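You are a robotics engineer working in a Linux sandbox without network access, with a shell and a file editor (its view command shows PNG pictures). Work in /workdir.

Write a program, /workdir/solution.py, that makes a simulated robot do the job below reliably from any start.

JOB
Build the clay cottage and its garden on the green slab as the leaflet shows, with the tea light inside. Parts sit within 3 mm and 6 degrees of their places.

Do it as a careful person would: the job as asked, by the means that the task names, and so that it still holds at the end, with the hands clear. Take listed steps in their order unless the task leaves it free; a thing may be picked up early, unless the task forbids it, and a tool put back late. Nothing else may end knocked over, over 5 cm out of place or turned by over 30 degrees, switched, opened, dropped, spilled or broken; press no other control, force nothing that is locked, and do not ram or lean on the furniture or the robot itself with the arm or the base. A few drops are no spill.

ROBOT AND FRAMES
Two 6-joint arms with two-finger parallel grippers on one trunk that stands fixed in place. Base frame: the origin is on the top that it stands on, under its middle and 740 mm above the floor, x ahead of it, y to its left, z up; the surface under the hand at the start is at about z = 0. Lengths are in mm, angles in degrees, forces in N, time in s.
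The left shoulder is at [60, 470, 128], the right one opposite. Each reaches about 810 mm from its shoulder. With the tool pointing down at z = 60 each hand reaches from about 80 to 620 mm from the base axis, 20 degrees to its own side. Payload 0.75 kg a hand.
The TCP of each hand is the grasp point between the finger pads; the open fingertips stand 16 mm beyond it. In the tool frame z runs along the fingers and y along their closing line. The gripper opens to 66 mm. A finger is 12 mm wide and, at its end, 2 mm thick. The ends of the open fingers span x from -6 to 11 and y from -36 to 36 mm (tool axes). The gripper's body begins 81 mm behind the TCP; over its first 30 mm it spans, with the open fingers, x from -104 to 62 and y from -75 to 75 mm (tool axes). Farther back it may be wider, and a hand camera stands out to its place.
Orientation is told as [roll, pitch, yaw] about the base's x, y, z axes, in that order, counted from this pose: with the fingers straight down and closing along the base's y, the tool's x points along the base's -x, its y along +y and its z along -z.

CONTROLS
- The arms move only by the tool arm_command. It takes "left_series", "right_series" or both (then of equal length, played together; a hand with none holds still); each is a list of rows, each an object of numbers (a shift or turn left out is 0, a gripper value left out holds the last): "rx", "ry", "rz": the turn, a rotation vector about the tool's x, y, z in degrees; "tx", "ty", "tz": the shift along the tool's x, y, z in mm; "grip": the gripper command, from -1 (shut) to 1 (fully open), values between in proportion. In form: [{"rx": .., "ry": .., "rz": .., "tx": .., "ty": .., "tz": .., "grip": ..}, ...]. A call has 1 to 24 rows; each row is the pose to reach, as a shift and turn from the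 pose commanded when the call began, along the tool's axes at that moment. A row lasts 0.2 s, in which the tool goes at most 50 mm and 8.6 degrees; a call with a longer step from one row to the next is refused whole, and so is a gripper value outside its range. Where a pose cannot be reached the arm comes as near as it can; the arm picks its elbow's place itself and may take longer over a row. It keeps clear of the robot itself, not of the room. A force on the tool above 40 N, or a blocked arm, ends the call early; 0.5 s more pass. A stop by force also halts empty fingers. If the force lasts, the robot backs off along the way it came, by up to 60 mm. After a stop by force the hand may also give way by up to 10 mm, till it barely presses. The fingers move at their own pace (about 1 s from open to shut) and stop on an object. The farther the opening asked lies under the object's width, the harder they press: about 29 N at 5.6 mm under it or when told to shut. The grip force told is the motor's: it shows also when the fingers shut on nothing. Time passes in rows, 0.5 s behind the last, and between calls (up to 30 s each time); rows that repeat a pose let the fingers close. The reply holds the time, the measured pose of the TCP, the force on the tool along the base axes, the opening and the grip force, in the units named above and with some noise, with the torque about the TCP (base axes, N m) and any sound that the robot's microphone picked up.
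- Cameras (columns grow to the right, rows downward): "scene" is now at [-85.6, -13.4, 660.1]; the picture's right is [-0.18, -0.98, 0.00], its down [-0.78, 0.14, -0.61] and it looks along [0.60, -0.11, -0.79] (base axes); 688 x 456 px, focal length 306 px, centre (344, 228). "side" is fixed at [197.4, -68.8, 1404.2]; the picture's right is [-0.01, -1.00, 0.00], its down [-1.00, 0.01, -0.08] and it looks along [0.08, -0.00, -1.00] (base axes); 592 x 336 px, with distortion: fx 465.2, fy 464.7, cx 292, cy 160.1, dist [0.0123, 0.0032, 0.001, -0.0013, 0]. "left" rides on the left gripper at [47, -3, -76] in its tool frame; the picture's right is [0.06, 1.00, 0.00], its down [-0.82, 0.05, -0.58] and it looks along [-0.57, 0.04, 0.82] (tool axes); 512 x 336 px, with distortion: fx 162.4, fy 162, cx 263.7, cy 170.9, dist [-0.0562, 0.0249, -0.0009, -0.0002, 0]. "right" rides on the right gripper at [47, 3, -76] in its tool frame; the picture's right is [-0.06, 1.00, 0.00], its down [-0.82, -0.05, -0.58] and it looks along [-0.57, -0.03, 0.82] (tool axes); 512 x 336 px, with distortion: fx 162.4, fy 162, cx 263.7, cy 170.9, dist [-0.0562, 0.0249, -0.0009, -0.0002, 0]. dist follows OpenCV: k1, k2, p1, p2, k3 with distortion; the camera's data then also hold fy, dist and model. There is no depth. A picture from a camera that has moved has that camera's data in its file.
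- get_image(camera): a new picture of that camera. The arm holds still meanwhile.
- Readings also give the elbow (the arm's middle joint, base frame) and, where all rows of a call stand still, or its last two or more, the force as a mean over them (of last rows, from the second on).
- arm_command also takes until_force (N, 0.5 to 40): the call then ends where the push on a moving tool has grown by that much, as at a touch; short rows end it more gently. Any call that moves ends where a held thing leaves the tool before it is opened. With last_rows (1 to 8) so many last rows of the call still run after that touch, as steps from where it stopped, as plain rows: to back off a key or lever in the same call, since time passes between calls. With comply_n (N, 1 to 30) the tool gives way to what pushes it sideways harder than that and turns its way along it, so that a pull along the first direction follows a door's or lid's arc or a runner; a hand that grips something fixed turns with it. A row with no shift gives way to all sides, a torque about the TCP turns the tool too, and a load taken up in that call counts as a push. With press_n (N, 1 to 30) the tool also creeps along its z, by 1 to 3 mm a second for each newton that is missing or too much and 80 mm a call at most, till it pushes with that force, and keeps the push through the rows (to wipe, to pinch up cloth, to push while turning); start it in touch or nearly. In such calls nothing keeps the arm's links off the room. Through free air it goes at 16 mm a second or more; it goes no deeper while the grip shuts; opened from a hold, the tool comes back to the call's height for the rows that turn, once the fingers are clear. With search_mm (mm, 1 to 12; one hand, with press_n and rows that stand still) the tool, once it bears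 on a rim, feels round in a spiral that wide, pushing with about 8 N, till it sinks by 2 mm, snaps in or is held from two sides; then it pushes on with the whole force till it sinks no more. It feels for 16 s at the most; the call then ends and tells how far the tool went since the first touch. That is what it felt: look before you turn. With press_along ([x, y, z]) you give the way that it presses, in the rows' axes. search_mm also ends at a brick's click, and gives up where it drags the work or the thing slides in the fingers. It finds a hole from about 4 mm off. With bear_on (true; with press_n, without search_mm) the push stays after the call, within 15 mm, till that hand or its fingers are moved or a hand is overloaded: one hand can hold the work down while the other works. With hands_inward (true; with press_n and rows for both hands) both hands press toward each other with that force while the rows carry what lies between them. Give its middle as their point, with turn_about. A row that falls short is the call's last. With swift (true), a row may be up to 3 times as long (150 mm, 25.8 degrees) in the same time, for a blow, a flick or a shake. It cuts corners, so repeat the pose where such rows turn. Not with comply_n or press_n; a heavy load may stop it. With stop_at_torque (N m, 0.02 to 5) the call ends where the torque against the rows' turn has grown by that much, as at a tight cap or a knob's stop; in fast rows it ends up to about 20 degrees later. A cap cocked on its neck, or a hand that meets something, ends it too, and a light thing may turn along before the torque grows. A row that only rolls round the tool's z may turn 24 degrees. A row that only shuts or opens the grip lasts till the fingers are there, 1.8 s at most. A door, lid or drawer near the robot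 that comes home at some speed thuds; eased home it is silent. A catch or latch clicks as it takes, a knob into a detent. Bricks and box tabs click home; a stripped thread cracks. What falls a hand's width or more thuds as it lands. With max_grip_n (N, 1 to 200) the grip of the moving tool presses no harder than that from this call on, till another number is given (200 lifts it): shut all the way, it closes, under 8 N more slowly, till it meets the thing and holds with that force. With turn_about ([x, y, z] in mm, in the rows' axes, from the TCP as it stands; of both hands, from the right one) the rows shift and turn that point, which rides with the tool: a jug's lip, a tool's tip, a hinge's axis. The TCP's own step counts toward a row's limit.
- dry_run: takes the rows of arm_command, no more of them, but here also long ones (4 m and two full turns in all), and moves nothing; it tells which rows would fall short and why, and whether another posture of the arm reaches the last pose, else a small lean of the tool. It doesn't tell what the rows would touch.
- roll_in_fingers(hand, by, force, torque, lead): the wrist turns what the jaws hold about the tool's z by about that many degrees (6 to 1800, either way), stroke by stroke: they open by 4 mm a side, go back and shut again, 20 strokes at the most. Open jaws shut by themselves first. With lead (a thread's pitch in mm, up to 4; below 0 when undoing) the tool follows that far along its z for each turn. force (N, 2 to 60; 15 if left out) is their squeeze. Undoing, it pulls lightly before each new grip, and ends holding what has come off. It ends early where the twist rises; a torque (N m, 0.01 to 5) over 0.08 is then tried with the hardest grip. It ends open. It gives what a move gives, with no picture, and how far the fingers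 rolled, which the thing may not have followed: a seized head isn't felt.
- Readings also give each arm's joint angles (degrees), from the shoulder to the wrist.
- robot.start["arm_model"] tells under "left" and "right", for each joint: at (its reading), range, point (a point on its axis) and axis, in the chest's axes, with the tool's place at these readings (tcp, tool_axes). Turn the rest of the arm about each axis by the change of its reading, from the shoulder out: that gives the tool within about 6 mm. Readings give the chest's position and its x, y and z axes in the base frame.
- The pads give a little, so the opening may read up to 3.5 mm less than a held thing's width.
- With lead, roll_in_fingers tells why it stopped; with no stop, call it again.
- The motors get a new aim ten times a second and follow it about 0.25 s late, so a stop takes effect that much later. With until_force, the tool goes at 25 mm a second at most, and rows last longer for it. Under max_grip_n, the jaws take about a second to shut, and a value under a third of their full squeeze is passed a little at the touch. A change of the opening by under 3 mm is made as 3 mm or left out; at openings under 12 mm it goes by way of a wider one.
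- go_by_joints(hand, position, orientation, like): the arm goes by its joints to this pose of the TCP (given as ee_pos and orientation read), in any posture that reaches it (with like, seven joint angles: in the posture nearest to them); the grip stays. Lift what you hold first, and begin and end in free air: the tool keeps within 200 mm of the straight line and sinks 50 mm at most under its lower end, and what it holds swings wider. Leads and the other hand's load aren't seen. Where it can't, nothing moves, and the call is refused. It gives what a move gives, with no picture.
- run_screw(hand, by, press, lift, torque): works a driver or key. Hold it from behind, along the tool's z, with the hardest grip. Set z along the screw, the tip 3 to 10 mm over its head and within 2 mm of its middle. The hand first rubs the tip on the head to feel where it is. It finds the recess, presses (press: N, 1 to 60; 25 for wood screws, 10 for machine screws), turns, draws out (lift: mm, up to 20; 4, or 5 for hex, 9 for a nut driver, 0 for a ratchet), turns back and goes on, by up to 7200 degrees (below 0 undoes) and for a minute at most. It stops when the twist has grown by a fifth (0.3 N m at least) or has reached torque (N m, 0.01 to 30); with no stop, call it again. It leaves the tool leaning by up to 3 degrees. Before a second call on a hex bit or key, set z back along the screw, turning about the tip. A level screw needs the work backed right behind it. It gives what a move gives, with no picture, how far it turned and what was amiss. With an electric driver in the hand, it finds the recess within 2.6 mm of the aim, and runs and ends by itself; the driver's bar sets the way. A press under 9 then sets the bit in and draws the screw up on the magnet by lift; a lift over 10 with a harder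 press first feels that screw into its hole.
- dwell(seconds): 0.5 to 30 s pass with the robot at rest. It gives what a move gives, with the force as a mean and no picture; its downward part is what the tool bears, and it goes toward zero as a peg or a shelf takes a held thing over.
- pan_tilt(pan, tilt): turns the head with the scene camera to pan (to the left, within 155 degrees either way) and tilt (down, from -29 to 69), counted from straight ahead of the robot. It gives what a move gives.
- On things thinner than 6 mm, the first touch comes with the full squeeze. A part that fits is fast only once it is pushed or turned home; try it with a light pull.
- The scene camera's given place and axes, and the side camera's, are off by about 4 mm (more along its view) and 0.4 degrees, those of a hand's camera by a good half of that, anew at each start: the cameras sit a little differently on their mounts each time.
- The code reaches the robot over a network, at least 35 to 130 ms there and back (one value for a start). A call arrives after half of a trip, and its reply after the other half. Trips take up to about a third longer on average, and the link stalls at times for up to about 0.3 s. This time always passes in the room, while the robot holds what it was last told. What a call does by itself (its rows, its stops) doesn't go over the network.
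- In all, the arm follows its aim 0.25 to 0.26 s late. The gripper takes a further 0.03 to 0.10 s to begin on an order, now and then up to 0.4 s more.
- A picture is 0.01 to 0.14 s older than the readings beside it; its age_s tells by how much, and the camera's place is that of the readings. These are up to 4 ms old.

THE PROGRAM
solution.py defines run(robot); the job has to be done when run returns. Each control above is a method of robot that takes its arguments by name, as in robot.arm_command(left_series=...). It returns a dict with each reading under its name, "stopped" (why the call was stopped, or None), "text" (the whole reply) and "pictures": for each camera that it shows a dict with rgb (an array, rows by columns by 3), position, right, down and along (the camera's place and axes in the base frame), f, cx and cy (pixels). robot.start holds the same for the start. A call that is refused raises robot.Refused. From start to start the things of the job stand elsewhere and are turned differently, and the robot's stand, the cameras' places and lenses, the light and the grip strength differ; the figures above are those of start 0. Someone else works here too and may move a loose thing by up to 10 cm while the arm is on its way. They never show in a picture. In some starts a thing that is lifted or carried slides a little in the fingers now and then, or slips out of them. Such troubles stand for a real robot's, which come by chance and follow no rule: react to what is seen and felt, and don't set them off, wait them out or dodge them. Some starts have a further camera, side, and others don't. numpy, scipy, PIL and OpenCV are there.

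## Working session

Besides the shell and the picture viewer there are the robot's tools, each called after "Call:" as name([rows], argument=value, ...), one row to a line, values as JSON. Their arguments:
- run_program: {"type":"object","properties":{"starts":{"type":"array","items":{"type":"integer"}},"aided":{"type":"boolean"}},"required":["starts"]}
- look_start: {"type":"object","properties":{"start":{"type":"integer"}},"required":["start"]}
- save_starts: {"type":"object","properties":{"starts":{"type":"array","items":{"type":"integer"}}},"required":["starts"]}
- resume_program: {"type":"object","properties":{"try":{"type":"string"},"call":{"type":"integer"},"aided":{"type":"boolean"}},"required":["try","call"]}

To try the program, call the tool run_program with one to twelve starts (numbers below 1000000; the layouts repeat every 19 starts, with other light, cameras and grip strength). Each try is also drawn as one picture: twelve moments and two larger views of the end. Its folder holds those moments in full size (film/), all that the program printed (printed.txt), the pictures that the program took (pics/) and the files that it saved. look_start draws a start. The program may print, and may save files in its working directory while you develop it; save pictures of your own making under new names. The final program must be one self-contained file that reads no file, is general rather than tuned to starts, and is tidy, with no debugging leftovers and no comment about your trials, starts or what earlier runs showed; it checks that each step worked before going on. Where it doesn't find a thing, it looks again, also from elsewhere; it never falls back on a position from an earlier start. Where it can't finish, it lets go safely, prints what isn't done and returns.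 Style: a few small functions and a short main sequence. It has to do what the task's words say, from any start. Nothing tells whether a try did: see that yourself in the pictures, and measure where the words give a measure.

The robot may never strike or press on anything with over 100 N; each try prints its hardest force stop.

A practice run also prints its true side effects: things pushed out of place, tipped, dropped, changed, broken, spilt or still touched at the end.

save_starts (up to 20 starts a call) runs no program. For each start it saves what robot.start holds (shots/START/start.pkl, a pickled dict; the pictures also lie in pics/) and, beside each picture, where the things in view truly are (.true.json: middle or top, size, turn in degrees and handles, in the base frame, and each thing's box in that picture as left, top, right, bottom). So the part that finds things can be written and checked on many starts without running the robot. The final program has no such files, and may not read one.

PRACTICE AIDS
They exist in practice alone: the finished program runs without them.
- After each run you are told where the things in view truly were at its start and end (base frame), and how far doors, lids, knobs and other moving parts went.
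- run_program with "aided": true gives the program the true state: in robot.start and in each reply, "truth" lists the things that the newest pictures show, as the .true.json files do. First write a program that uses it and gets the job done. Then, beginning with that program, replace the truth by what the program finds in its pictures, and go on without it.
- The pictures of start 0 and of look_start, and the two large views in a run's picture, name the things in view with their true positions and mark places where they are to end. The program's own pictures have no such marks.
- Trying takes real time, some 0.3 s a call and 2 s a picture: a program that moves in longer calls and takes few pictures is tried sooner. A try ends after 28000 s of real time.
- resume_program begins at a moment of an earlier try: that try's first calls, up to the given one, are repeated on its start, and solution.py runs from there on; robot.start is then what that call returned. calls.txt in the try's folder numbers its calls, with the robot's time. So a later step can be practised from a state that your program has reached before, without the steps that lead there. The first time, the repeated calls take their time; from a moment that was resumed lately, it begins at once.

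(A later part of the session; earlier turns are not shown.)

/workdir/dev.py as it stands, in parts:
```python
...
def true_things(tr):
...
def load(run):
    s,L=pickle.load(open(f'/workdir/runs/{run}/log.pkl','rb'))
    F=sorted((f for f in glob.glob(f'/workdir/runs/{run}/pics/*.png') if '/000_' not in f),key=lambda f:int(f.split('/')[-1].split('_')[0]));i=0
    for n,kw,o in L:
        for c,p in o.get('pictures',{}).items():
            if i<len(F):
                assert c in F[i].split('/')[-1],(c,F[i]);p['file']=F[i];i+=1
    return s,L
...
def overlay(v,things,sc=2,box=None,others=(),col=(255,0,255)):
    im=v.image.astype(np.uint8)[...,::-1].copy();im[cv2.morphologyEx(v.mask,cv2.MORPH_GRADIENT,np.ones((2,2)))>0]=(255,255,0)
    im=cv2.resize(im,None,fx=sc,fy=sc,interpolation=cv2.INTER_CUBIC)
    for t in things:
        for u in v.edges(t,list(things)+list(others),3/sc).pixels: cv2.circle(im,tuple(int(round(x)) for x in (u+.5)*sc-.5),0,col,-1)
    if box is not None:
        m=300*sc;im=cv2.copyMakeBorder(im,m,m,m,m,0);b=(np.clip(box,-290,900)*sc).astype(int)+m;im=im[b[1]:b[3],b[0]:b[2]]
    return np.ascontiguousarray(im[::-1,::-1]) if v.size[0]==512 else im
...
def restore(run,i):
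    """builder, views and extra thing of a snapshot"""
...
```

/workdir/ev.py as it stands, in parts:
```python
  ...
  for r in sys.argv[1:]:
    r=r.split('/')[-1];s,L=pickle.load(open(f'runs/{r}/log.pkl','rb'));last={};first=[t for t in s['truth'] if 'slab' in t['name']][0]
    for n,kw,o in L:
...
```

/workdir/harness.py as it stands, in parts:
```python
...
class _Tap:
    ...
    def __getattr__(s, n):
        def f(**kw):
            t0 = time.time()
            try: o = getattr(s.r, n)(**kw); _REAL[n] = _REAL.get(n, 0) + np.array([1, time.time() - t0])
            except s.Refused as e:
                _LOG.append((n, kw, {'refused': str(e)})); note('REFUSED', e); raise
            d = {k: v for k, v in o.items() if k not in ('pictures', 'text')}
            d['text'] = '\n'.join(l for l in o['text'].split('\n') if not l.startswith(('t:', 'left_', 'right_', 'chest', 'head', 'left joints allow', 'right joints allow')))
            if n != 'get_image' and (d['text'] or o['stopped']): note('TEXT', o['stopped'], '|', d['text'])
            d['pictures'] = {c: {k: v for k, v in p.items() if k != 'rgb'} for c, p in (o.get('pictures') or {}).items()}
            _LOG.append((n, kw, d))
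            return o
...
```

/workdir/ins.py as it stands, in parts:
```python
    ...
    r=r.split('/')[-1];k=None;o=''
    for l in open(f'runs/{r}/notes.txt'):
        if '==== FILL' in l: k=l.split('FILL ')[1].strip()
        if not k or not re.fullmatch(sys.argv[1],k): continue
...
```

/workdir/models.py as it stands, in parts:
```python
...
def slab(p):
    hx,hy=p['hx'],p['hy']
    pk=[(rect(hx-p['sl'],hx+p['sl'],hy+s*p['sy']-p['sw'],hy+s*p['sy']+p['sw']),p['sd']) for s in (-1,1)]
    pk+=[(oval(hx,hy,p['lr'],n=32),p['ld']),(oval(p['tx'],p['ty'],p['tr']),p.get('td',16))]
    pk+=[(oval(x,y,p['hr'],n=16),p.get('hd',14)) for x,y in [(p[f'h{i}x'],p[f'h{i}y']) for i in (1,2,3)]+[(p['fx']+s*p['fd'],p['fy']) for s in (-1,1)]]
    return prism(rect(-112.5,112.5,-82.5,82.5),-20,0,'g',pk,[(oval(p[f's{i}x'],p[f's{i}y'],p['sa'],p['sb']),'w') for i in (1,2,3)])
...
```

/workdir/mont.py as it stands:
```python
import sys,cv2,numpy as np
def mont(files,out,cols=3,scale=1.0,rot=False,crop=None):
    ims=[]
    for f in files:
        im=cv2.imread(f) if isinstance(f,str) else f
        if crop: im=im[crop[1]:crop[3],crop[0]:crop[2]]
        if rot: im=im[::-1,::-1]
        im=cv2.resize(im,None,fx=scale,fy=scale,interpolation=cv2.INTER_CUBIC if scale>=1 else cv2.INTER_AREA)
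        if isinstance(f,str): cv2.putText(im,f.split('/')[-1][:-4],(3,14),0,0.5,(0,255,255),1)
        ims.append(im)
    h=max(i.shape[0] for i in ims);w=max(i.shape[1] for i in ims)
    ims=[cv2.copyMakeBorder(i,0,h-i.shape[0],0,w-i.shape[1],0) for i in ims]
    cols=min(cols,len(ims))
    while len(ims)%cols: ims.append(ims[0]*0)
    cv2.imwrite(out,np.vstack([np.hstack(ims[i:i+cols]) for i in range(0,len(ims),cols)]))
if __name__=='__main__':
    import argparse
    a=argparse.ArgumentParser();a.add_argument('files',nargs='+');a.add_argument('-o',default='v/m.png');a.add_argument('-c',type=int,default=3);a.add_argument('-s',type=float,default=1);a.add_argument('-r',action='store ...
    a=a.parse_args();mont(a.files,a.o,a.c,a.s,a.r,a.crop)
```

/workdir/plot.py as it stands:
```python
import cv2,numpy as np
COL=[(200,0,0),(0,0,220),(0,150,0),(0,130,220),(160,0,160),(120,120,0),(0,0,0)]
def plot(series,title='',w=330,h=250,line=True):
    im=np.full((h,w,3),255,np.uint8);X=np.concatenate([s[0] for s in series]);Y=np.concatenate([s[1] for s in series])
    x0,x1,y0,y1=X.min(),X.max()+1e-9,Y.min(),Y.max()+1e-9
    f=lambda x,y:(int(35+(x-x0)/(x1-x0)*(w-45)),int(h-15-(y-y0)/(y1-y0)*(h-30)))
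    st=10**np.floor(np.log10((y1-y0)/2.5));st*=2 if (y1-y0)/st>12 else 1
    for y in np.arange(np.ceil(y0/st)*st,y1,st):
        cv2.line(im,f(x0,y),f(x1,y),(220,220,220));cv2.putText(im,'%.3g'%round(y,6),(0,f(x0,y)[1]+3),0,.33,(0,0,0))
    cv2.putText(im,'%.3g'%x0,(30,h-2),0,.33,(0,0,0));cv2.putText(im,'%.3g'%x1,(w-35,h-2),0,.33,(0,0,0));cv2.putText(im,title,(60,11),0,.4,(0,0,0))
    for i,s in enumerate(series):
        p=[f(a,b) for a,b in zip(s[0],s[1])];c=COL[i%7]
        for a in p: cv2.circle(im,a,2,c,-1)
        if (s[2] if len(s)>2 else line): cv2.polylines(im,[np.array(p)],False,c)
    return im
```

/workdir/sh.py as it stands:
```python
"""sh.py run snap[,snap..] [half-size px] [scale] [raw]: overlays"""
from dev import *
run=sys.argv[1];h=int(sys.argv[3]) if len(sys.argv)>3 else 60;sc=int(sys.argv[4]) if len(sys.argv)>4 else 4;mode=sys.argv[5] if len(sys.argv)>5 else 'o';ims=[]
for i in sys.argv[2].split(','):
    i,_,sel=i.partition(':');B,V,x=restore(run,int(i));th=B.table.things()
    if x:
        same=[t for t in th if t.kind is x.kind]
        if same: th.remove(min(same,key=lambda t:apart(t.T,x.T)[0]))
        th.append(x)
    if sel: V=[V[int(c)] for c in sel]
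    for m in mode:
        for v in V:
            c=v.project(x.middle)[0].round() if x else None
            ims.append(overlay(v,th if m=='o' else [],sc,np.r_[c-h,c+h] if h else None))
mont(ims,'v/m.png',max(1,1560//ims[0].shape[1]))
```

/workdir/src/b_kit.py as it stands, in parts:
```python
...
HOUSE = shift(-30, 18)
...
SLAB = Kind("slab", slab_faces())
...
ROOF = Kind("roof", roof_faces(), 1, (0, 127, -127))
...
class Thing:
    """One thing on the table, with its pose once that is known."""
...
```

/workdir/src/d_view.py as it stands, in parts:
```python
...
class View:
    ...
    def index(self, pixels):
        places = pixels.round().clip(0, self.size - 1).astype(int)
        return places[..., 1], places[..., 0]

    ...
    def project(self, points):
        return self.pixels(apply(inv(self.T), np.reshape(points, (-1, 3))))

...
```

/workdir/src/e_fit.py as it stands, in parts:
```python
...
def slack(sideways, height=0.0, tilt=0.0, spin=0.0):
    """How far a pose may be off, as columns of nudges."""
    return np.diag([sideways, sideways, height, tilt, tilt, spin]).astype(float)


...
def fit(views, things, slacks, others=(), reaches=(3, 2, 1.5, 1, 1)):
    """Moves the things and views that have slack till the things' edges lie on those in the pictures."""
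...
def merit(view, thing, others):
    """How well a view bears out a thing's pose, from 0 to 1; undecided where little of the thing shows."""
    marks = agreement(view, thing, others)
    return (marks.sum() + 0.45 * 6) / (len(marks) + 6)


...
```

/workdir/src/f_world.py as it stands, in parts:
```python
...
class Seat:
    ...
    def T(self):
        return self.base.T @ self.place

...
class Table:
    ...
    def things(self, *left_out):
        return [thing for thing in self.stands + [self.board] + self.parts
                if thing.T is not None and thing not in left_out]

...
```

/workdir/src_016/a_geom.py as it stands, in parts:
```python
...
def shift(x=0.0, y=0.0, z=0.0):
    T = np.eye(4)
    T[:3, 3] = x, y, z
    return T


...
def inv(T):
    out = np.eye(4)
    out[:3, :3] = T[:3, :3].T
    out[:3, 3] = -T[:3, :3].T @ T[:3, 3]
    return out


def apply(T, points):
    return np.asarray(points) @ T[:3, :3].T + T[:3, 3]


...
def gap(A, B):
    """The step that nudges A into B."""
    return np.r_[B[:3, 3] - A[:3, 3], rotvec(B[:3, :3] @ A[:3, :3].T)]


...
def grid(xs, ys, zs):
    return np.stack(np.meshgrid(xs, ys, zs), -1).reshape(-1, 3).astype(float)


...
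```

View /workdir/v/m.png

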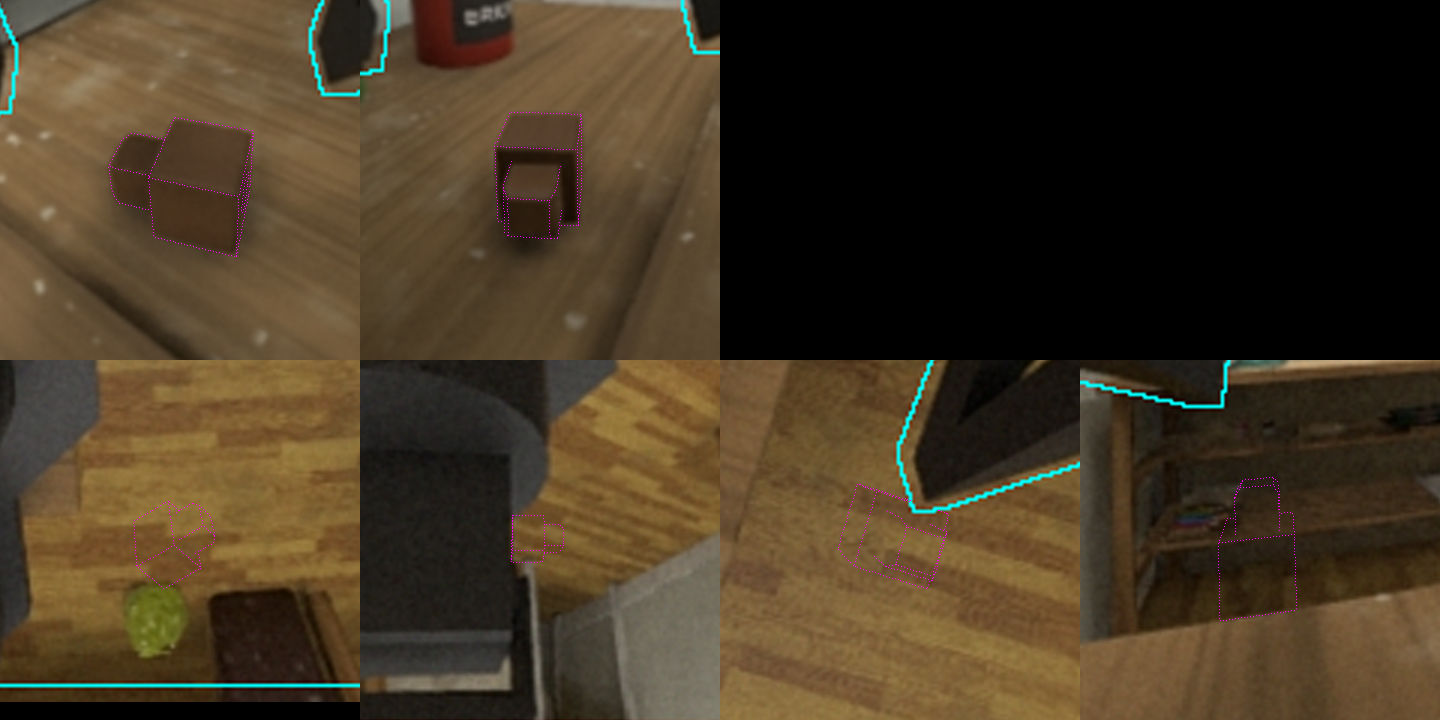

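```bash
cd /workdir && cat > t31.py <<'EOF'
from dev import *
for run,ids in (('017_start23',[68,69,70,71,*range(75,81),155]),('017_start28',[73,74,75,*range(79,84),142]),('017_start22',[74,75,76,*range(80,85),212])):
    for i in ids:
        B,V,x=restore(run,i);W=B.table;r=x if x and x.kind is ROOF else W.parts[5]
        tr=true_things(sum((v.truth for v in V),[]));ts,tro=([t for t in tr if t.kind is k][0] for k in (SLAB,ROOF))
        N=HOUSE@shift(z=42+32);t=Thing(ROOF,W.slab.T@HOUSE@shift(z=42));o=W.things(W.parts[5])
        fit(V,[t],{t:slack(1.5,.5,.3,.7)},o)
        print(run[-2:],i,x and x.kind.name,gap(np.eye(4),inv(W.slab.T@N)@r.T@shift(z=32)).round(1),'true',gap(np.eye(4),inv(ts.T@N)@tro.T@shift(z=32))[:3].round(1),'refit',gap(np.eye(4),inv(W.slab.T@N)@t.T@shift(z=32))[:3].round(1),np.array([merit(v,t,o) for v in V[:2]]))
B,V,x=restore('017_start23',2);v=V[0]
for px in ((478,140),(500,200),(520,260)):
    d=v.T[:3,:3]@np.r_[(np.array(px)-v.centre)/v.focal,1];print(px,apply(inv(B.table.board.T),v.T[:3,3]-d*v.T[2,3]/d[2]))
im=overlay(v,B.table.things(),2)
for x in (500,540,580):
  for p in v.project(apply(B.table.board.T,grid([x],range(-400,300,10),-9))): cv2.circle(im,tuple((2*p).astype(int).tolist()),1,(0,255,0),-1)
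cv2.imwrite('v/a.png',im[:700,700:])
EOF
python t31.py; grep -h "spot" runs/017_start{22,23,28,35}/notes.txt | awk '{print}' | grep "chimney\|trunk\|fence\|door (" | cut -c1-130 | head -20;  python sh.py 017_start23 79 130 3 o; python -c "
import cv2;from mont import mont
mont([cv2.imread('v/a.png'),cv2.imread('v/m.png')],'v/m.png',1)"
```

```text
23 68 roof [ 0.4  1.9 10.  -0.2 -0.6 -0.1] true [ 0.9  1.3 10. ] refit [-1.2 -1.1  1.4] [0.43 0.4 ]
23 69 roof [ 0.2  0.1  2.  -0.2  0.   0. ] true [0.7 0.4 2. ] refit [0.2 0.1 2. ] [0.7  0.68]
23 70 roof [ 0.8  0.7 -0.2 -0.1 -0.2 -0. ] true [0.7 0.4 0. ] refit [ 0.8  0.7 -0.2] [0.7  0.68]
23 71 roof [ 0.6  0.7 -0.5 -0.1 -0.   0.1] true [0.7 0.4 0. ] refit [ 0.6  0.7 -0.4] [0.72 0.64]
23 75 chimney [ 1.   0.7 -0.5 -0.   0.   0.1] true [0.7 0.4 0. ] refit [ 1.   0.7 -0.5] [0.72 0.67]
23 76 chimney [ 1.1  0.7 -0.5 -0.1  0.   0. ] true [0.7 0.4 0. ] refit [ 1.1  0.7 -0.5] [0.68 0.67]
23 77 chimney [ 1.1  0.9 -0.5 -0.1  0.  -0. ] true [0.9 1.3 0. ] refit [ 1.1  0.9 -0.5] [0.67 0.65]
23 78 chimney [ 1.   1.  -0.7 -0.1 -0.  -0.1] true [0.9 1.3 0. ] refit [ 1.   1.  -0.6] [0.67 0.65]
23 79 chimney [ 1.9  0.9 -0.6 -0.1  0.1  0.1] true [1.9 1.2 0. ] refit [ 1.9  0.9 -0.6] [0.65 0.65]
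23 80 chimney [ 1.9  0.9 -0.6 -0.1  0.1  0.1] true [0.9 1.3 0. ] refit [ 1.8  0.9 -0.5] [0.65 0.68]
23 155 None [ 1.9  0.9 -0.6 -0.1  0.1  0.1] true [-1.1  1.7  0. ] refit [-1.2  1.2 -0.6] [0.66 0.68]
28 73 roof [ 1.7 -1.   1.5 -0.2 -0.1  0.1] true [ 1.7 -1.   2. ] refit [ 1.7 -1.   1.5] [0.73 0.67]
28 74 roof [ 1.3 -0.3 -0.1 -0.3 -0.   0. ] true [ 0.8 -0.7  0. ] refit [ 1.3 -0.3 -0.1] [0.72 0.68]
28 75 roof [ 1.1 -0.5 -0.1 -0.2  0.   0.1] true [ 0.8 -0.7  0. ] refit [ 1.1 -0.5 -0.1] [0.69 0.67]
28 79 chimney [ 1.3 -0.6 -0.5  0.   0.1  0.1] true [ 0.8 -0.7  0. ] refit [ 1.3 -0.6 -0.5] [0.72 0.65]
28 80 chimney [ 1.3 -0.6 -0.5  0.   0.1  0.1] true [ 0.8 -0.7  0. ] refit [ 1.3 -0.6 -0.4] [0.72 0.61]
28 81 chimney [ 1.8 -0.7 -0.6 -0.1 -0.  -0.1] true [ 1.7 -1.   0. ] refit [ 1.8 -0.7 -0.6] [0.73 0.6 ]
28 82 chimney [ 2.4 -0.9 -0.6  0.   0.  -0.1] true [ 2.7 -1.3  0. ] refit [ 2.4 -0.9 -0.6] [0.72 0.6 ]
28 83 chimney [ 2.4 -0.9 -0.6  0.   0.  -0.1] true [ 1.7 -1.   0. ] refit [ 2.1 -0.9 -0.6] [0.61 0.73]
28 142 None [ 2.4 -0.9 -0.6  0.   0.  -0.1] true [ 1.7 -1.   0. ] refit [ 1.7 -0.9 -0.3] [0.62 0.6 ]
22 74 roof [ 0.1  0.1  1.3 -0.2 -0.2  0. ] true [0.7 0.5 1. ] refit [0.1 0.1 1.3] [0.68 0.68]
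22 75 roof [ 0.3 -0.2  0.  -0.2 -0.1 -0.1] true [ 0.9 -0.5  0. ] refit [ 0.3 -0.2  0. ] [0.68 0.7 ]
22 76 roof [ 0.1 -0.3 -0.2  0.1  0.   0.1] true [ 0.9 -0.5  0. ] refit [ 0.  -0.3 -0.2] [0.61 0.72]
22 80 chimney [ 0.5 -0.2 -0.3  0.6 -0.1  0.1] true [ 0.9 -0.5  0. ] refit [ 0.5 -0.3 -0.3] [0.84 0.81]
22 81 chimney [ 0.7  1.  -0.3  0.8  0.1 -0.1] true [ 0.9 -0.5  0. ] refit [ 0.7  1.  -0.3] [0.83 0.79]
22 82 chimney [ 0.6  0.2 -0.4  0.7 -0.   0.1] true [ 0.9 -0.5  0. ] refit [ 0.6  0.1 -0.4] [0.81 0.8 ]
22 83 chimney [ 1.   0.6 -0.4  0.6  0.   0.1] true [0.7 0.5 0. ] refit [ 1.   0.5 -0.4] [0.81 0.8 ]
22 84 chimney [ 1.   0.6 -0.4  0.6  0.   0.1] true [ 0.9 -0.5  0. ] refit [ 1.   0.3 -0.4] [0.8  0.85]
22 212 None [ 1.   0.6 -0.4  0.6  0.   0.1] true [0.7 0.5 0. ] refit [ 0.4 -0.1 -0.2] [0.67 0.77]
(478, 140) [577.77 248.4   -9.  ]
(500, 200) [538.18 -11.27  -9.  ]
(520, 260) [ 503.63 -203.91   -9.  ]
[78] spot door (247.9 231.7 42) 0.00 0.73 (9.1 0.7 4.2 2.5 -2.6 20)
[78] spot trunk (441.4 -381.1 44.1) 0.00 0.72 (3.9 3.9 13.3 1.1 -2.5 15.7)
[78] spot fence (378.4 -354.1 35.8) 0.00 0.57 (-17.8 6.8 -1.5 -3.2 -10.8 35)
[78] spot chimney (532.1 -299.9 19) 90.00 0.72 (13.1 2.1 16.9 -0.2 9.2 -13.9)
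[78] spot door (258 231.2 42) 0.00 0.72 (12.6 -0.7 9.1 4.4 -1.3 18.1)
[78] spot trunk (443.9 -382.5 44.1) 0.00 0.70 (2.3 3.9 12.4 4 -2 13.8)
[78] spot fence (382.4 -355.9 35.8) 0.00 0.61 (-19.3 27 -5.1 -1.9 2.4 38.7)
[78] spot chimney (561.6 -303 10) 90.00 0.72 (14.9 1 8.2 13.3 -1.4 -11)
[984] spot chimney (15.6 -583.3 10) 90.00 0.44 (0.5 0.2 0.5 -1.6 3 -11.5) #156
[993] spot chimney (260.5 -565.6 16) 180.00 0.44 (2 1.1 -0.7 2.3 -0.1 -10.8) #158
[1009] spot chimney (455.2 6 45) 180.00 0.48 (1.2 1.6 -0.5 1.1 -2.2 -11.2) #161
[1020] spot chimney (263 -558.5 16) 0.00 0.43 (1.2 0.5 0.1 -0.5 3.7 -11.3) #163
[1031] spot chimney None None None (2 1.6 -2.1 4 -0.8 -10.4) #165
[1039] spot chimney (270.2 -23.9 19) 90.00 0.45 (0 0 0 0 0 0)
[1049] spot chimney None None None (0.7 1.7 -0.7 -1.1 3.6 -10.9) #167
[1057] spot chimney (342.8 -37.8 45) 0.00 0.43 (0 0.1 0 0 0 0)
[1067] spot chimney None None None (0.8 0.1 -0.7 -0.8 -0.9 -10.5) #169
[1075] spot chimney (223.8 41.3 25) 0.00 0.45 (0 1.2 1.1 0 0 0)
[1089] spot chimney None None None (0.9 0 -0.5 2.8 0.6 -11.3) #171
[1097] spot chimney (238.2 7.9 25) 0.00 0.45 (0 0 0 0 0 0)
```

View /workdir/v/m.png

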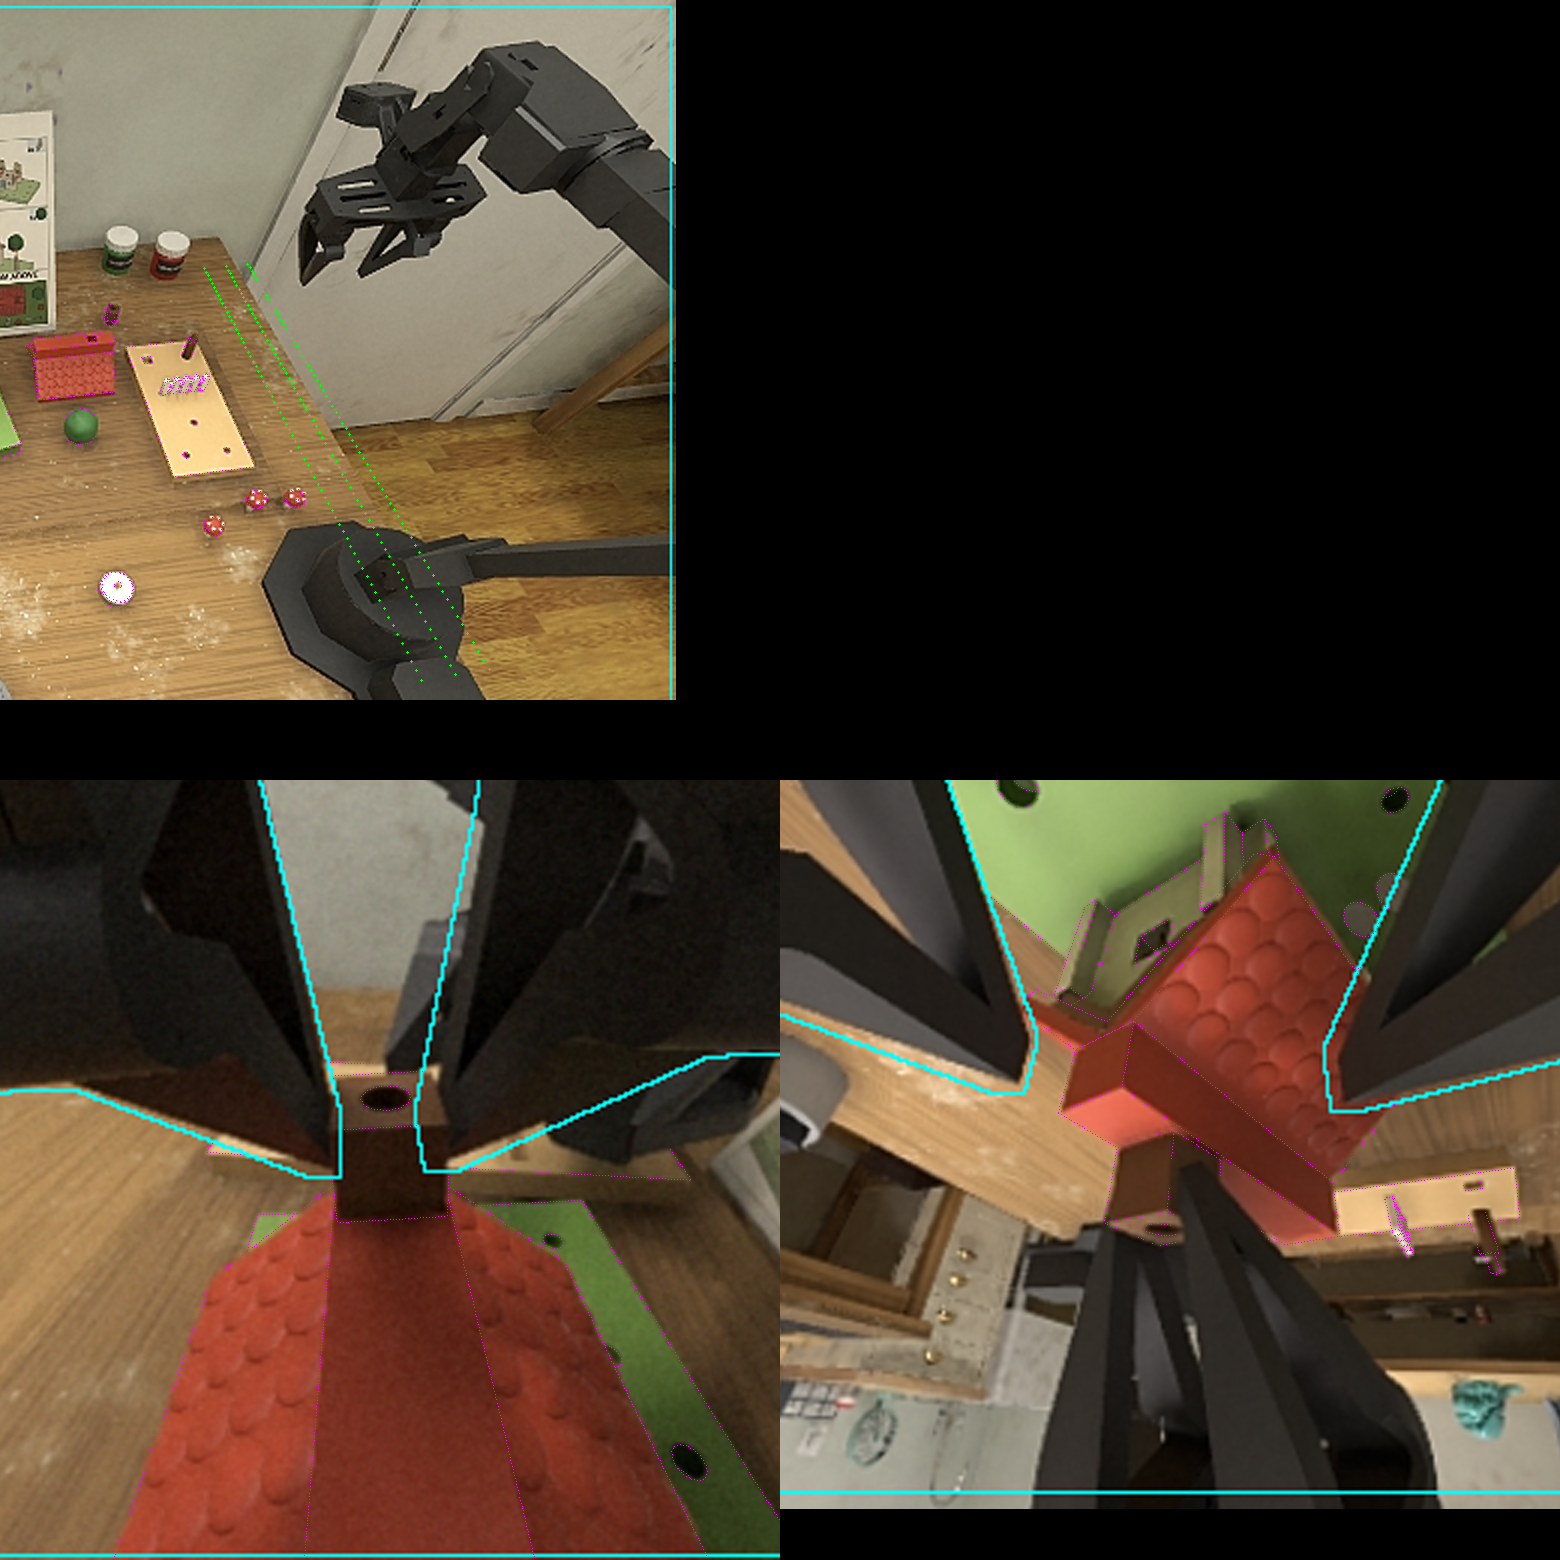

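```bash
cd /workdir && cat > mv.py <<'EOF'
"""mv.py run..: things that moved while another kind was being handled (aided runs)"""
import sys,pickle,re,numpy as np
for r in sys.argv[1:]:
    r=r.split('/')[-1];s,L=pickle.load(open(f'runs/{r}/log.pkl','rb'));F={}
    for l in open(f'runs/{r}/notes.txt'):
        if '==== FILL' in l: F[int(l[1:l.index(']')])]=l.split('FILL ')[1].strip()
    k='none';last={};out=[]
    for i,(n,kw,o) in enumerate(L):
        k=F.get(i,k)
        if n!='get_image': continue
        for t in o.get('truth') or []:
            c=np.array(t['centre']);P=last.setdefault(t['name'],[]);many='toad' in t['name'] or 'gable' in t['name']
            j=min(range(len(P)),key=lambda j:np.linalg.norm(P[j][0]-c),default=None)
            if j is None or many and np.linalg.norm(P[j][0]-c)>25: P.append((c,t['tilt'],i));continue
            if abs(c-P[j][0]).max()>1.5 or abs(t['tilt']-P[j][1])>2.5:
                if not t['name'].replace(' wall','').endswith(k.replace(' wall','')) and not (k=='crown' and 'trunk' in t['name']) and (not many or i-P[j][2]<60): out.append(f"[{P[j][2]}-{i}] {k}: {t['name'].split(' ',1)[1]} {(c-P[j][0]).astype(int)} {t['tilt']}")
                P[j]=c,t['tilt'],i
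            else: P[j]=P[j][:2]+(i,)
    print(r,'; '.join(out))
EOF
python mv.py runs/017_start{22,23,28,35}; python - <<'EOF'
import pickle
s,L=pickle.load(open('/workdir/runs/017_start23/log.pkl','rb'));p=None
for i,(n,kw,o) in enumerate(L):
    d=[(t['centre']) for t in o.get('truth') or [] if 'roof' in t['name']]
    if n=='get_image' and d and i>505 and d!=p: print(i,d);p=d
EOF
```

```text
017_start22 
017_start23 [451-454] roof: gable wall [-2  0  0] 0; [748-751] toadstool: clay roof [ 0 -2  0] 0; [748-751] toadstool: clay chimney [ 0 -2  0] 0; [866-869] toadstool: back wall [-2  0  0] 3; [866-869] toadstool: doorway wall [-1  0  0] 3
017_start28 [360-363] gable: back wall [1 0 0] 3; [360-363] gable: doorway wall [ 1  1 -1] 3; [364-368] gable: back wall [-1  0  0] 0; [364-368] gable: doorway wall [-2  0  0] 0; [329-388] gable: rack [-1 -2  0] 0; [528-530] chimney: clay roof [0 2 0] 0
017_start35 [266-273] back wall: doorway wall [-2  0  0] 0; [266-273] back wall: gable wall [-2  0  0] 0; [266-273] back wall: gable wall [-2  0  0] 0; [266-302] doorway wall: rack [-2  0  0] 0
507 [[371.0, -20.0, 103.0]]
511 [[371.0, -21.0, 103.0]]
751 [[372.0, -23.0, 103.0]]
869 [[371.0, -24.0, 103.0]]
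934 [[371.0, -23.0, 103.0]]
```

```bash
cd /workdir && ls && wc -l src/*.py && cat mk.sh && cat src/a_geom.py src/b_kit.py
```

```text
__pycache__
dev.py
ev.py
fitlib.py
harness.py
ins.py
mk.sh
mock
mock.py
models.py
mont.py
mv.py
nv.py
o1
o2
par.sh
pics
plot.py
rep.py
runs
sh.py
shots
solution.py
src
src_013
src_016
start0
t1.py
t10.py
t11.py
t12.py
t13.py
t14.py
t15.py
t16.py
t17.py
t18.py
t19.py
t2.py
t20.py
t21.py
t22.py
t23.py
t24.py
t25.py
t26.py
t27.py
t28.py
t29.py
t3.py
t30.py
t31.py
t4.py
t5.py
t6.py
t7.py
t8.py
t9.py
t_rect.py
v
x1.py
x2.py
x3.py
x4.py
x5.py
x6.py
x7.py
xlib.py
  216 src/a_geom.py
  124 src/b_kit.py
  260 src/c_arm.py
  155 src/d_view.py
  204 src/e_fit.py
  148 src/f_world.py
  236 src/g_look.py
  144 src/h_plan.py
  255 src/i_work.py
 1742 total
#!/bin/bash
cd /workdir; cat src/*.py harness.py > solution.py; python -m py_compile solution.py && date
"""Builds the clay cottage and its garden on the green slab.

The scene camera finds the kit, and both arms are calibrated on it with their hand cameras. Each part
is then measured from close by, picked up, lined up over its place under the eyes of both hands, set
in and checked. Lengths are in mm and angles in degrees; poses are 4x4 matrices in the base frame.
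"""
import contextlib
import functools
import heapq
import itertools

import cv2
import numpy as np
from scipy import ndimage, optimize
from scipy.spatial import ConvexHull
from scipy.spatial.distance import cdist
from scipy.spatial.transform import Rotation


class Trouble(Exception):
    """A step has not worked."""


# ---------------------------------------------------------------- poses

UP = np.array([0.0, 0.0, 1.0])


def shift(x=0.0, y=0.0, z=0.0):
    T = np.eye(4)
    T[:3, 3] = x, y, z
    return T


def turn(x=0.0, y=0.0, z=0.0):
    """The turn by a rotation vector."""
    T = np.eye(4)
    T[:3, :3] = cv2.Rodrigues(np.radians([x, y, z]))[0]
    return T


def inv(T):
    out = np.eye(4)
    out[:3, :3] = T[:3, :3].T
    out[:3, 3] = -T[:3, :3].T @ T[:3, 3]
    return out


def apply(T, points):
    return np.asarray(points) @ T[:3, :3].T + T[:3, 3]


def unit(v):
    return v / (np.linalg.norm(v, axis=-1, keepdims=True) + 1e-12)


def rotvec(T):
    return Rotation.from_matrix(T[:3, :3]).as_rotvec(degrees=True)


def nudged(T, step):
    """T shifted by step[:3] and turned about its own origin by step[3:], along the outer axes."""
    out = turn(*step[3:]) @ T
    out[:3, 3] = T[:3, 3] + step[:3]
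    return out


def gap(A, B):
    """The step that nudges A into B."""
    return np.r_[B[:3, 3] - A[:3, 3], rotvec(B[:3, :3] @ A[:3, :3].T)]


def apart(A, B):
    step = gap(A, B)
    return np.linalg.norm(step[:3]), np.linalg.norm(step[3:])


def lean(T):
    return np.degrees(np.arccos(np.clip(T[2, 2], -1, 1)))


def heading(v):
    return np.degrees(np.arctan2(v[1], v[0]))


def grid(xs, ys, zs):
    return np.stack(np.meshgrid(xs, ys, zs), -1).reshape(-1, 3).astype(float)


# ---------------------------------------------------------------- solids

def rect(x0, x1, y0, y1):
    return [(x0, y0), (x1, y0), (x1, y1), (x0, y1)]


def oval(x, y, rx, ry=None, n=20):
    a = np.arange(n) * 2 * np.pi / n
    grow = 1 + (np.pi / n) ** 2 / 3
    return list(zip(x + grow * rx * np.cos(a), y + grow * (ry or rx) * np.sin(a)))


def level(loop, z):
    return np.array([(x, y, z) for x, y in loop], float)


def band(low, high, colour):
    n = len(low)
    return [([np.array([low[i], low[(i + 1) % n], high[(i + 1) % n], high[i]])], colour) for i in range(n)]


def loft(rings, colour):
    """The faces (loops, colour) of a solid through anticlockwise rings, given from the bottom up."""
    faces = [([rings[0][::-1]], colour)]
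    for low, high in zip(rings, rings[1:]):
        faces += band(low, high, colour)
    return faces + [([rings[-1]], colour)]


def lathe(profile, colour, x=0.0, n=20):
    return loft([level(oval(x, 0, r, n=n), z) for r, z in profile], colour)


def prism(loop, z0, z1, colour, pockets=(), paints=()):
    """An upright prism with pockets (loop, depth) and painted patches (loop, colour) on top."""
    faces = loft([level(loop, z0), level(loop, z1)], colour)
    bottom, top = faces[0][0], faces[-1][0]
    for hole, depth in pockets:
        top.append(level(hole[::-1], z1))
        faces += band(level(hole[::-1], z1 - depth), top[-1], colour)
        if depth < z1 - z0:
            faces.append(([level(hole, z1 - depth)], colour))
        else:
            bottom.append(level(hole, z0))
    for patch, paint in paints:
        top.append(level(patch[::-1], z1))
        faces.append(([level(patch, z1)], paint))
    return faces


def moved(T, faces):
    return [([apply(T, loop) for loop in loops], colour) for loops, colour in faces]


def panel(outline, thickness, colour, windows=()):
    """A standing plate with its outline in x and z."""
    half = thickness / 2
    return moved(turn(x=90), prism(outline, -half, half, colour, [(w, thickness) for w in windows]))


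def mirrored(half):
    """A whole outline from its right half, given from the bottom up."""
    return list(half) + [(-x, z) for x, z in half[::-1] if x]


class Solid:
    """A polyhedron with its edges in short pieces; it tells what it hides and how far off points are."""

    FACETS = unit(np.array([d for d in itertools.product(range(-2, 3), repeat=3) if np.gcd.reduce(d) == 1]))

    def __init__(self, faces):
        a = np.vstack([loop for loops, _ in faces for loop in loops])
        b = np.vstack([np.roll(loop, -1, 0) for loops, _ in faces for loop in loops])
        owner = np.repeat(np.arange(len(faces)), [sum(map(len, loops)) for loops, _ in faces])
        first = np.searchsorted(owner, np.arange(len(faces)))
        self.corners, self.owner = a, owner
        self.colours = np.array([colour for _, colour in faces])
        self.normals = unit(np.add.reduceat(np.cross(a, b), first))
        self.offsets = (self.normals * a[first]).sum(1)
        self.u = unit(np.cross(self.normals, [0.31, 0.57, 0.76]))
        self.v = np.cross(self.normals, self.u)
        self.flat = [(p * axis[owner]).sum(1) for p in (a, b) for axis in (self.u, self.v)]
        self.low, self.high = a.min(0), a.max(0)
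        index = {tuple(key): i for i, key in enumerate(np.round(np.c_[a, b], 3) + 0.0)}
        twin = np.array([index.get(tuple(key), -1) for key in np.round(np.c_[b, a], 3) + 0.0])
        edges = np.flatnonzero(twin > np.arange(len(a)))
        counts = np.ceil(np.linalg.norm(b - a, axis=1)[edges] / 8).astype(int)
        edges = np.repeat(edges, counts)
        self.pieces = [a[edges] + (b - a)[edges] * np.concatenate([(np.arange(n) + end) / n for n in counts])[:, None]
                       for end in (0, 1)]
        self.sides = np.c_[owner[edges], owner[twin[edges]]]
        bend = (self.normals[self.sides[:, 0]] * self.normals[self.sides[:, 1]]).sum(1)
        self.painted = self.colours[self.sides[:, 0]] != self.colours[self.sides[:, 1]]
        self.sharp = (bend < 0.75) | self.painted
        dots = np.vstack([a, self.pieces[0]])
        self.dots = dots[np.unique(np.round(dots / 4), axis=0, return_index=True)[1]]
        self.facets = np.unique(np.vstack([self.FACETS, ConvexHull(a).equations[:, :3]]).round(3), axis=0)
        self.hull = (a @ self.facets.T).max(0)
        self.middle = (self.low + self.high) / 2

    def distance(self, points, radii, far):
        """The least distance of balls from the solid's hull, in its own frame, or far if it is more."""
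        near = np.maximum(self.low - points, points - self.high).max(1) - radii < far
        return np.min((points[near] @ self.facets.T - self.hull).max(1) - radii[near], initial=far)

    def hides(self, eye, points):
        """Which of the points lie behind the solid as seen from the eye, all in its own frame."""
        rays = points - eye + 1e-9
        t0, t1 = (self.low - eye) / rays, (self.high - eye) / rays
        stop = 1 - 0.4 / np.linalg.norm(rays, axis=1)
        enter, leave = np.minimum(t0, t1).max(1), np.maximum(t0, t1).min(1)
        near = (enter < np.minimum(leave, stop)) & (leave > 0)
        out = np.zeros(len(points), bool)
        height = self.normals @ eye - self.offsets
        front = np.flatnonzero(height > 0)
        if near.any() and len(front):
            rays = rays[near].T
            t = -height[front, None] / np.minimum(self.normals[front] @ rays, -1e-9)
            u, v = ((axis[front] @ eye)[:, None] + t * (axis[front] @ rays) for axis in (self.u, self.v))
            rim = np.flatnonzero(height[self.owner] > 0)
            face = np.searchsorted(front, self.owner[rim])
            ua, va, ub, vb = (c[rim, None] for c in self.flat)
            v = v[face]
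            crossed = ((va > v) != (vb > v)) & (u[face] < ua + (v - va) * ((ub - ua) / (vb - va + 1e-12)))
            inside = np.logical_xor.reduceat(crossed, np.searchsorted(face, np.arange(len(front))))
            out[near] = (inside & (t < stop[near])).any(0)
        return out


# ---------------------------------------------------------------- the kit

HOUSE = shift(-30, 18)
TRUNK_HOLE = shift(78, 35)
TOADSTOOL_HOLES = [shift(88, -18), shift(-3, -67), shift(-88, -55)]
RACK_SLOTS = [shift(y=y, z=-12) for y in (105, 50, -5, -60, -115)]
BLOCK_HOLES = [shift(0, -35), shift(-28, -85), shift(28, -85)]
BLOCK_SOCKET = shift(-30, 85)


def slab_faces():
    pockets = [(rect(-87.4, 27.4, y - 4.4, y + 4.4), 11) for y in (-14, 50)]
    pockets += [(oval(*HOUSE[:2, 3], 19.5, n=28), 6), (oval(*TRUNK_HOLE[:2, 3], 7.35), 14)]
    pockets += [(oval(*T[:2, 3], 4.4, n=14), 12) for T in TOADSTOOL_HOLES + [shift(30, -58), shift(86, -58)]]
    stones = [(oval(x, y, 10, 6), "white") for x, y in ((-44, -37), (-39, -53), (-45, -69))]
    return prism(rect(-112.5, 112.5, -82.5, 82.5), -20, 0, "lawn", pockets, stones)


def stand_faces(x, y, paint, pockets=()):
    faces = prism(rect(-x, x, -y, y), -18, 0, "wood", pockets)
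    top, _ = faces.pop(5)
    return [(top, paint)] + faces


def wall_faces(windows, doorway=()):
    outline = mirrored([(57, 0), (57, 62), (50.1, 62), (47.7, 57), (47.7, 41), (38.3, 41), (38.3, 57), (35.9, 62)])
    return panel(outline + list(doorway), 8, "cream", [rect(x - 8, x + 8, 31.3, 47.4) for x in windows])


def gable_faces():
    outline = mirrored([(27.3, 0), (27.3, 31), (36.7, 31), (36.7, 0), (46, 0), (46, 48.2), (0, 85)])
    return panel(outline, 8, "cream", [rect(-8, 8, 28.2, 44.3)])


def roof_faces():
    slopes = panel(mirrored([(0, 39.3), (48.5, 0), (54.2, 7.5), (11, 44.3)]), 113.1, "red")
    ridge = prism(rect(-56.5, 56.5, -11, 11), 44.2, 64, "red", [(rect(19.5, 32.5, -6.5, 6.5), 12)])
    return moved(turn(z=90), slopes) + ridge


def chimney_faces():
    peg = loft([level(rect(-w, w, -w, w), z) for w, z in ((4.6, 0), (6, 2.2), (6, 13))], "brown")
    return peg + prism(rect(-10, 10, -10, 10), 12.3, 32, "brown", [(oval(0, 0, 4.5, n=12), 8)])


def fence_faces():
    picket = panel(mirrored([(4, 12.3), (4, 38.5), (1, 41.6)]), 6, "white")
    faces = [face for x in range(-28, 29, 14) for face in moved(shift(x), picket)]
    for x, z in ((-28, 17.3), (28, 29.3)):
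        faces += panel(rect(-27, 27, z, z + 5), 3.7, "white")
        faces += lathe([(2.5, 0), (3.9, 2.2), (3.9, 12.4)], "white", x, 12)
    return faces


class Kind:
    """A sort of thing: its shape, how many turns about z leave it the same, and the tilts in which it may rest."""

    freedom = np.ones(6)

    def __init__(self, name, faces, symmetry=1, tilts=(0,)):
        self.name, self.faces, self.solid, self.tilts = name, faces, Solid(faces), tilts
        self.turns = [turn(z=360 * i / symmetry) for i in range(symmetry)]
        self.round = symmetry == ROUND
        self.paint = faces[0][1]
        painted = self.solid.corners[self.solid.colours[self.solid.owner] == self.paint]
        self.heart = (painted.min(0) + painted.max(0)) / 2
        self.girth = np.sort(np.ptp(painted, axis=0))[1:].mean() / 2
        self.radius = np.linalg.norm(self.solid.corners - self.heart, axis=1).max()


ROUND = 24
FLAT = (0, 90, -90)
BOARD = Kind("board", prism(rect(-440, 440, -165, 165), -9, 0, "wood"))
SLAB = Kind("slab", slab_faces())
RACK = Kind("rack", stand_faces(70, 140, "pine or cream"), 2)
BLOCK = Kind("block", stand_faces(55, 115, "pine", [(oval(*T[:2, 3], 4.5, n=14), 12) for T in BLOCK_HOLES]
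                                  + [(rect(-36.5, -23.5, 78.5, 91.5), 12)]))
DOOR = Kind("door", panel(mirrored([(12, 0), (12, 48), (9.2, 54)]), 8, "blue"), 2, FLAT)
LIGHT = Kind("tea light", lathe([(19, 0), (19, 16.4), (17.3, 18)], "white", n=28)
             + lathe([(2.5, 17.5), (3.9, 22.3), (0.7, 34.2)], "flame", n=10), ROUND, (0, 24, 90, 139))
FRONT = Kind("doorway wall", wall_faces([19], [(-27.3, 0), (-27.3, 51.4), (-0.7, 51.4), (-0.7, 0)]), 1, FLAT)
BACK = Kind("back wall", wall_faces([-18, 18]), 2, FLAT)
GABLE = Kind("gable", gable_faces(), 2, FLAT)
ROOF = Kind("roof", roof_faces(), 1, (0, 127, -127))
CHIMNEY = Kind("chimney", chimney_faces(), 4, (0, 90, 180))
TRUNK = Kind("trunk", lathe([(5.6, 0), (6.9, 2.3), (6.9, 48), (3.9, 48.01), (3.9, 60), (2.6, 62.2)], "brown", n=16),
             ROUND, (0, 90))
CROWN = Kind("crown", lathe([(14.7, 0), (21.6, 7), (23.4, 15), (22.4, 27), (18.1, 35.2), (9, 42.2)], "leaf", n=24), ROUND)
CROWN.freedom = np.repeat([1, 0], 3)  # Its outline doesn't tell how it is turned.
FENCE = Kind("fence", fence_faces(), 2, FLAT)
TOADSTOOL = Kind("toadstool", lathe([(10.3, 22.2), (11.9, 26.9), (10, 33.5), (4.3, 37.5)], "red")
                 + lathe([(2.3, 0), (3.9, 2.4), (3.9, 23)], "white", n=12), ROUND, (0, 71, 100, 135, 180))
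RACK_LOAD = [BACK, FRONT, GABLE, GABLE, DOOR]
FULL_RACK = Kind("rack", RACK.faces + [face for kind, T in zip(RACK_LOAD, RACK_SLOTS) for face in moved(T, kind.faces)])


class Thing:
    """One thing on the table, with its pose once that is known."""

    def __init__(self, kind, T=None):
        self.kind, self.solid, self.freedom, self.T = kind, kind.solid, kind.freedom, T
        self.tries = 0

    @property
    def middle(self):
        return apply(self.T, self.solid.middle)

    def twin(self, T):
        """The pose nearest to its own in which the thing looks just as it would in the pose T."""
        if self.kind.round:
            M = inv(T) @ self.T
            return T @ turn(z=heading((M[0, 0] + M[1, 1], M[1, 0] - M[0, 1])))
        return max((T @ S for S in self.kind.turns), key=lambda twin: (twin * self.T)[:3, :3].sum())


def clearance(balls, things, far=30.0):
    """How far the balls (x, y, z, radius) keep off the table and the things."""
    points, radii = balls[:, :3], balls[:, 3]
    far = min(far, (points[:, 2] - radii).min())
    for thing in things:
        far = thing.solid.distance((points - thing.T[:3, 3]) @ thing.T[:3, :3], radii, far)
    return far
```

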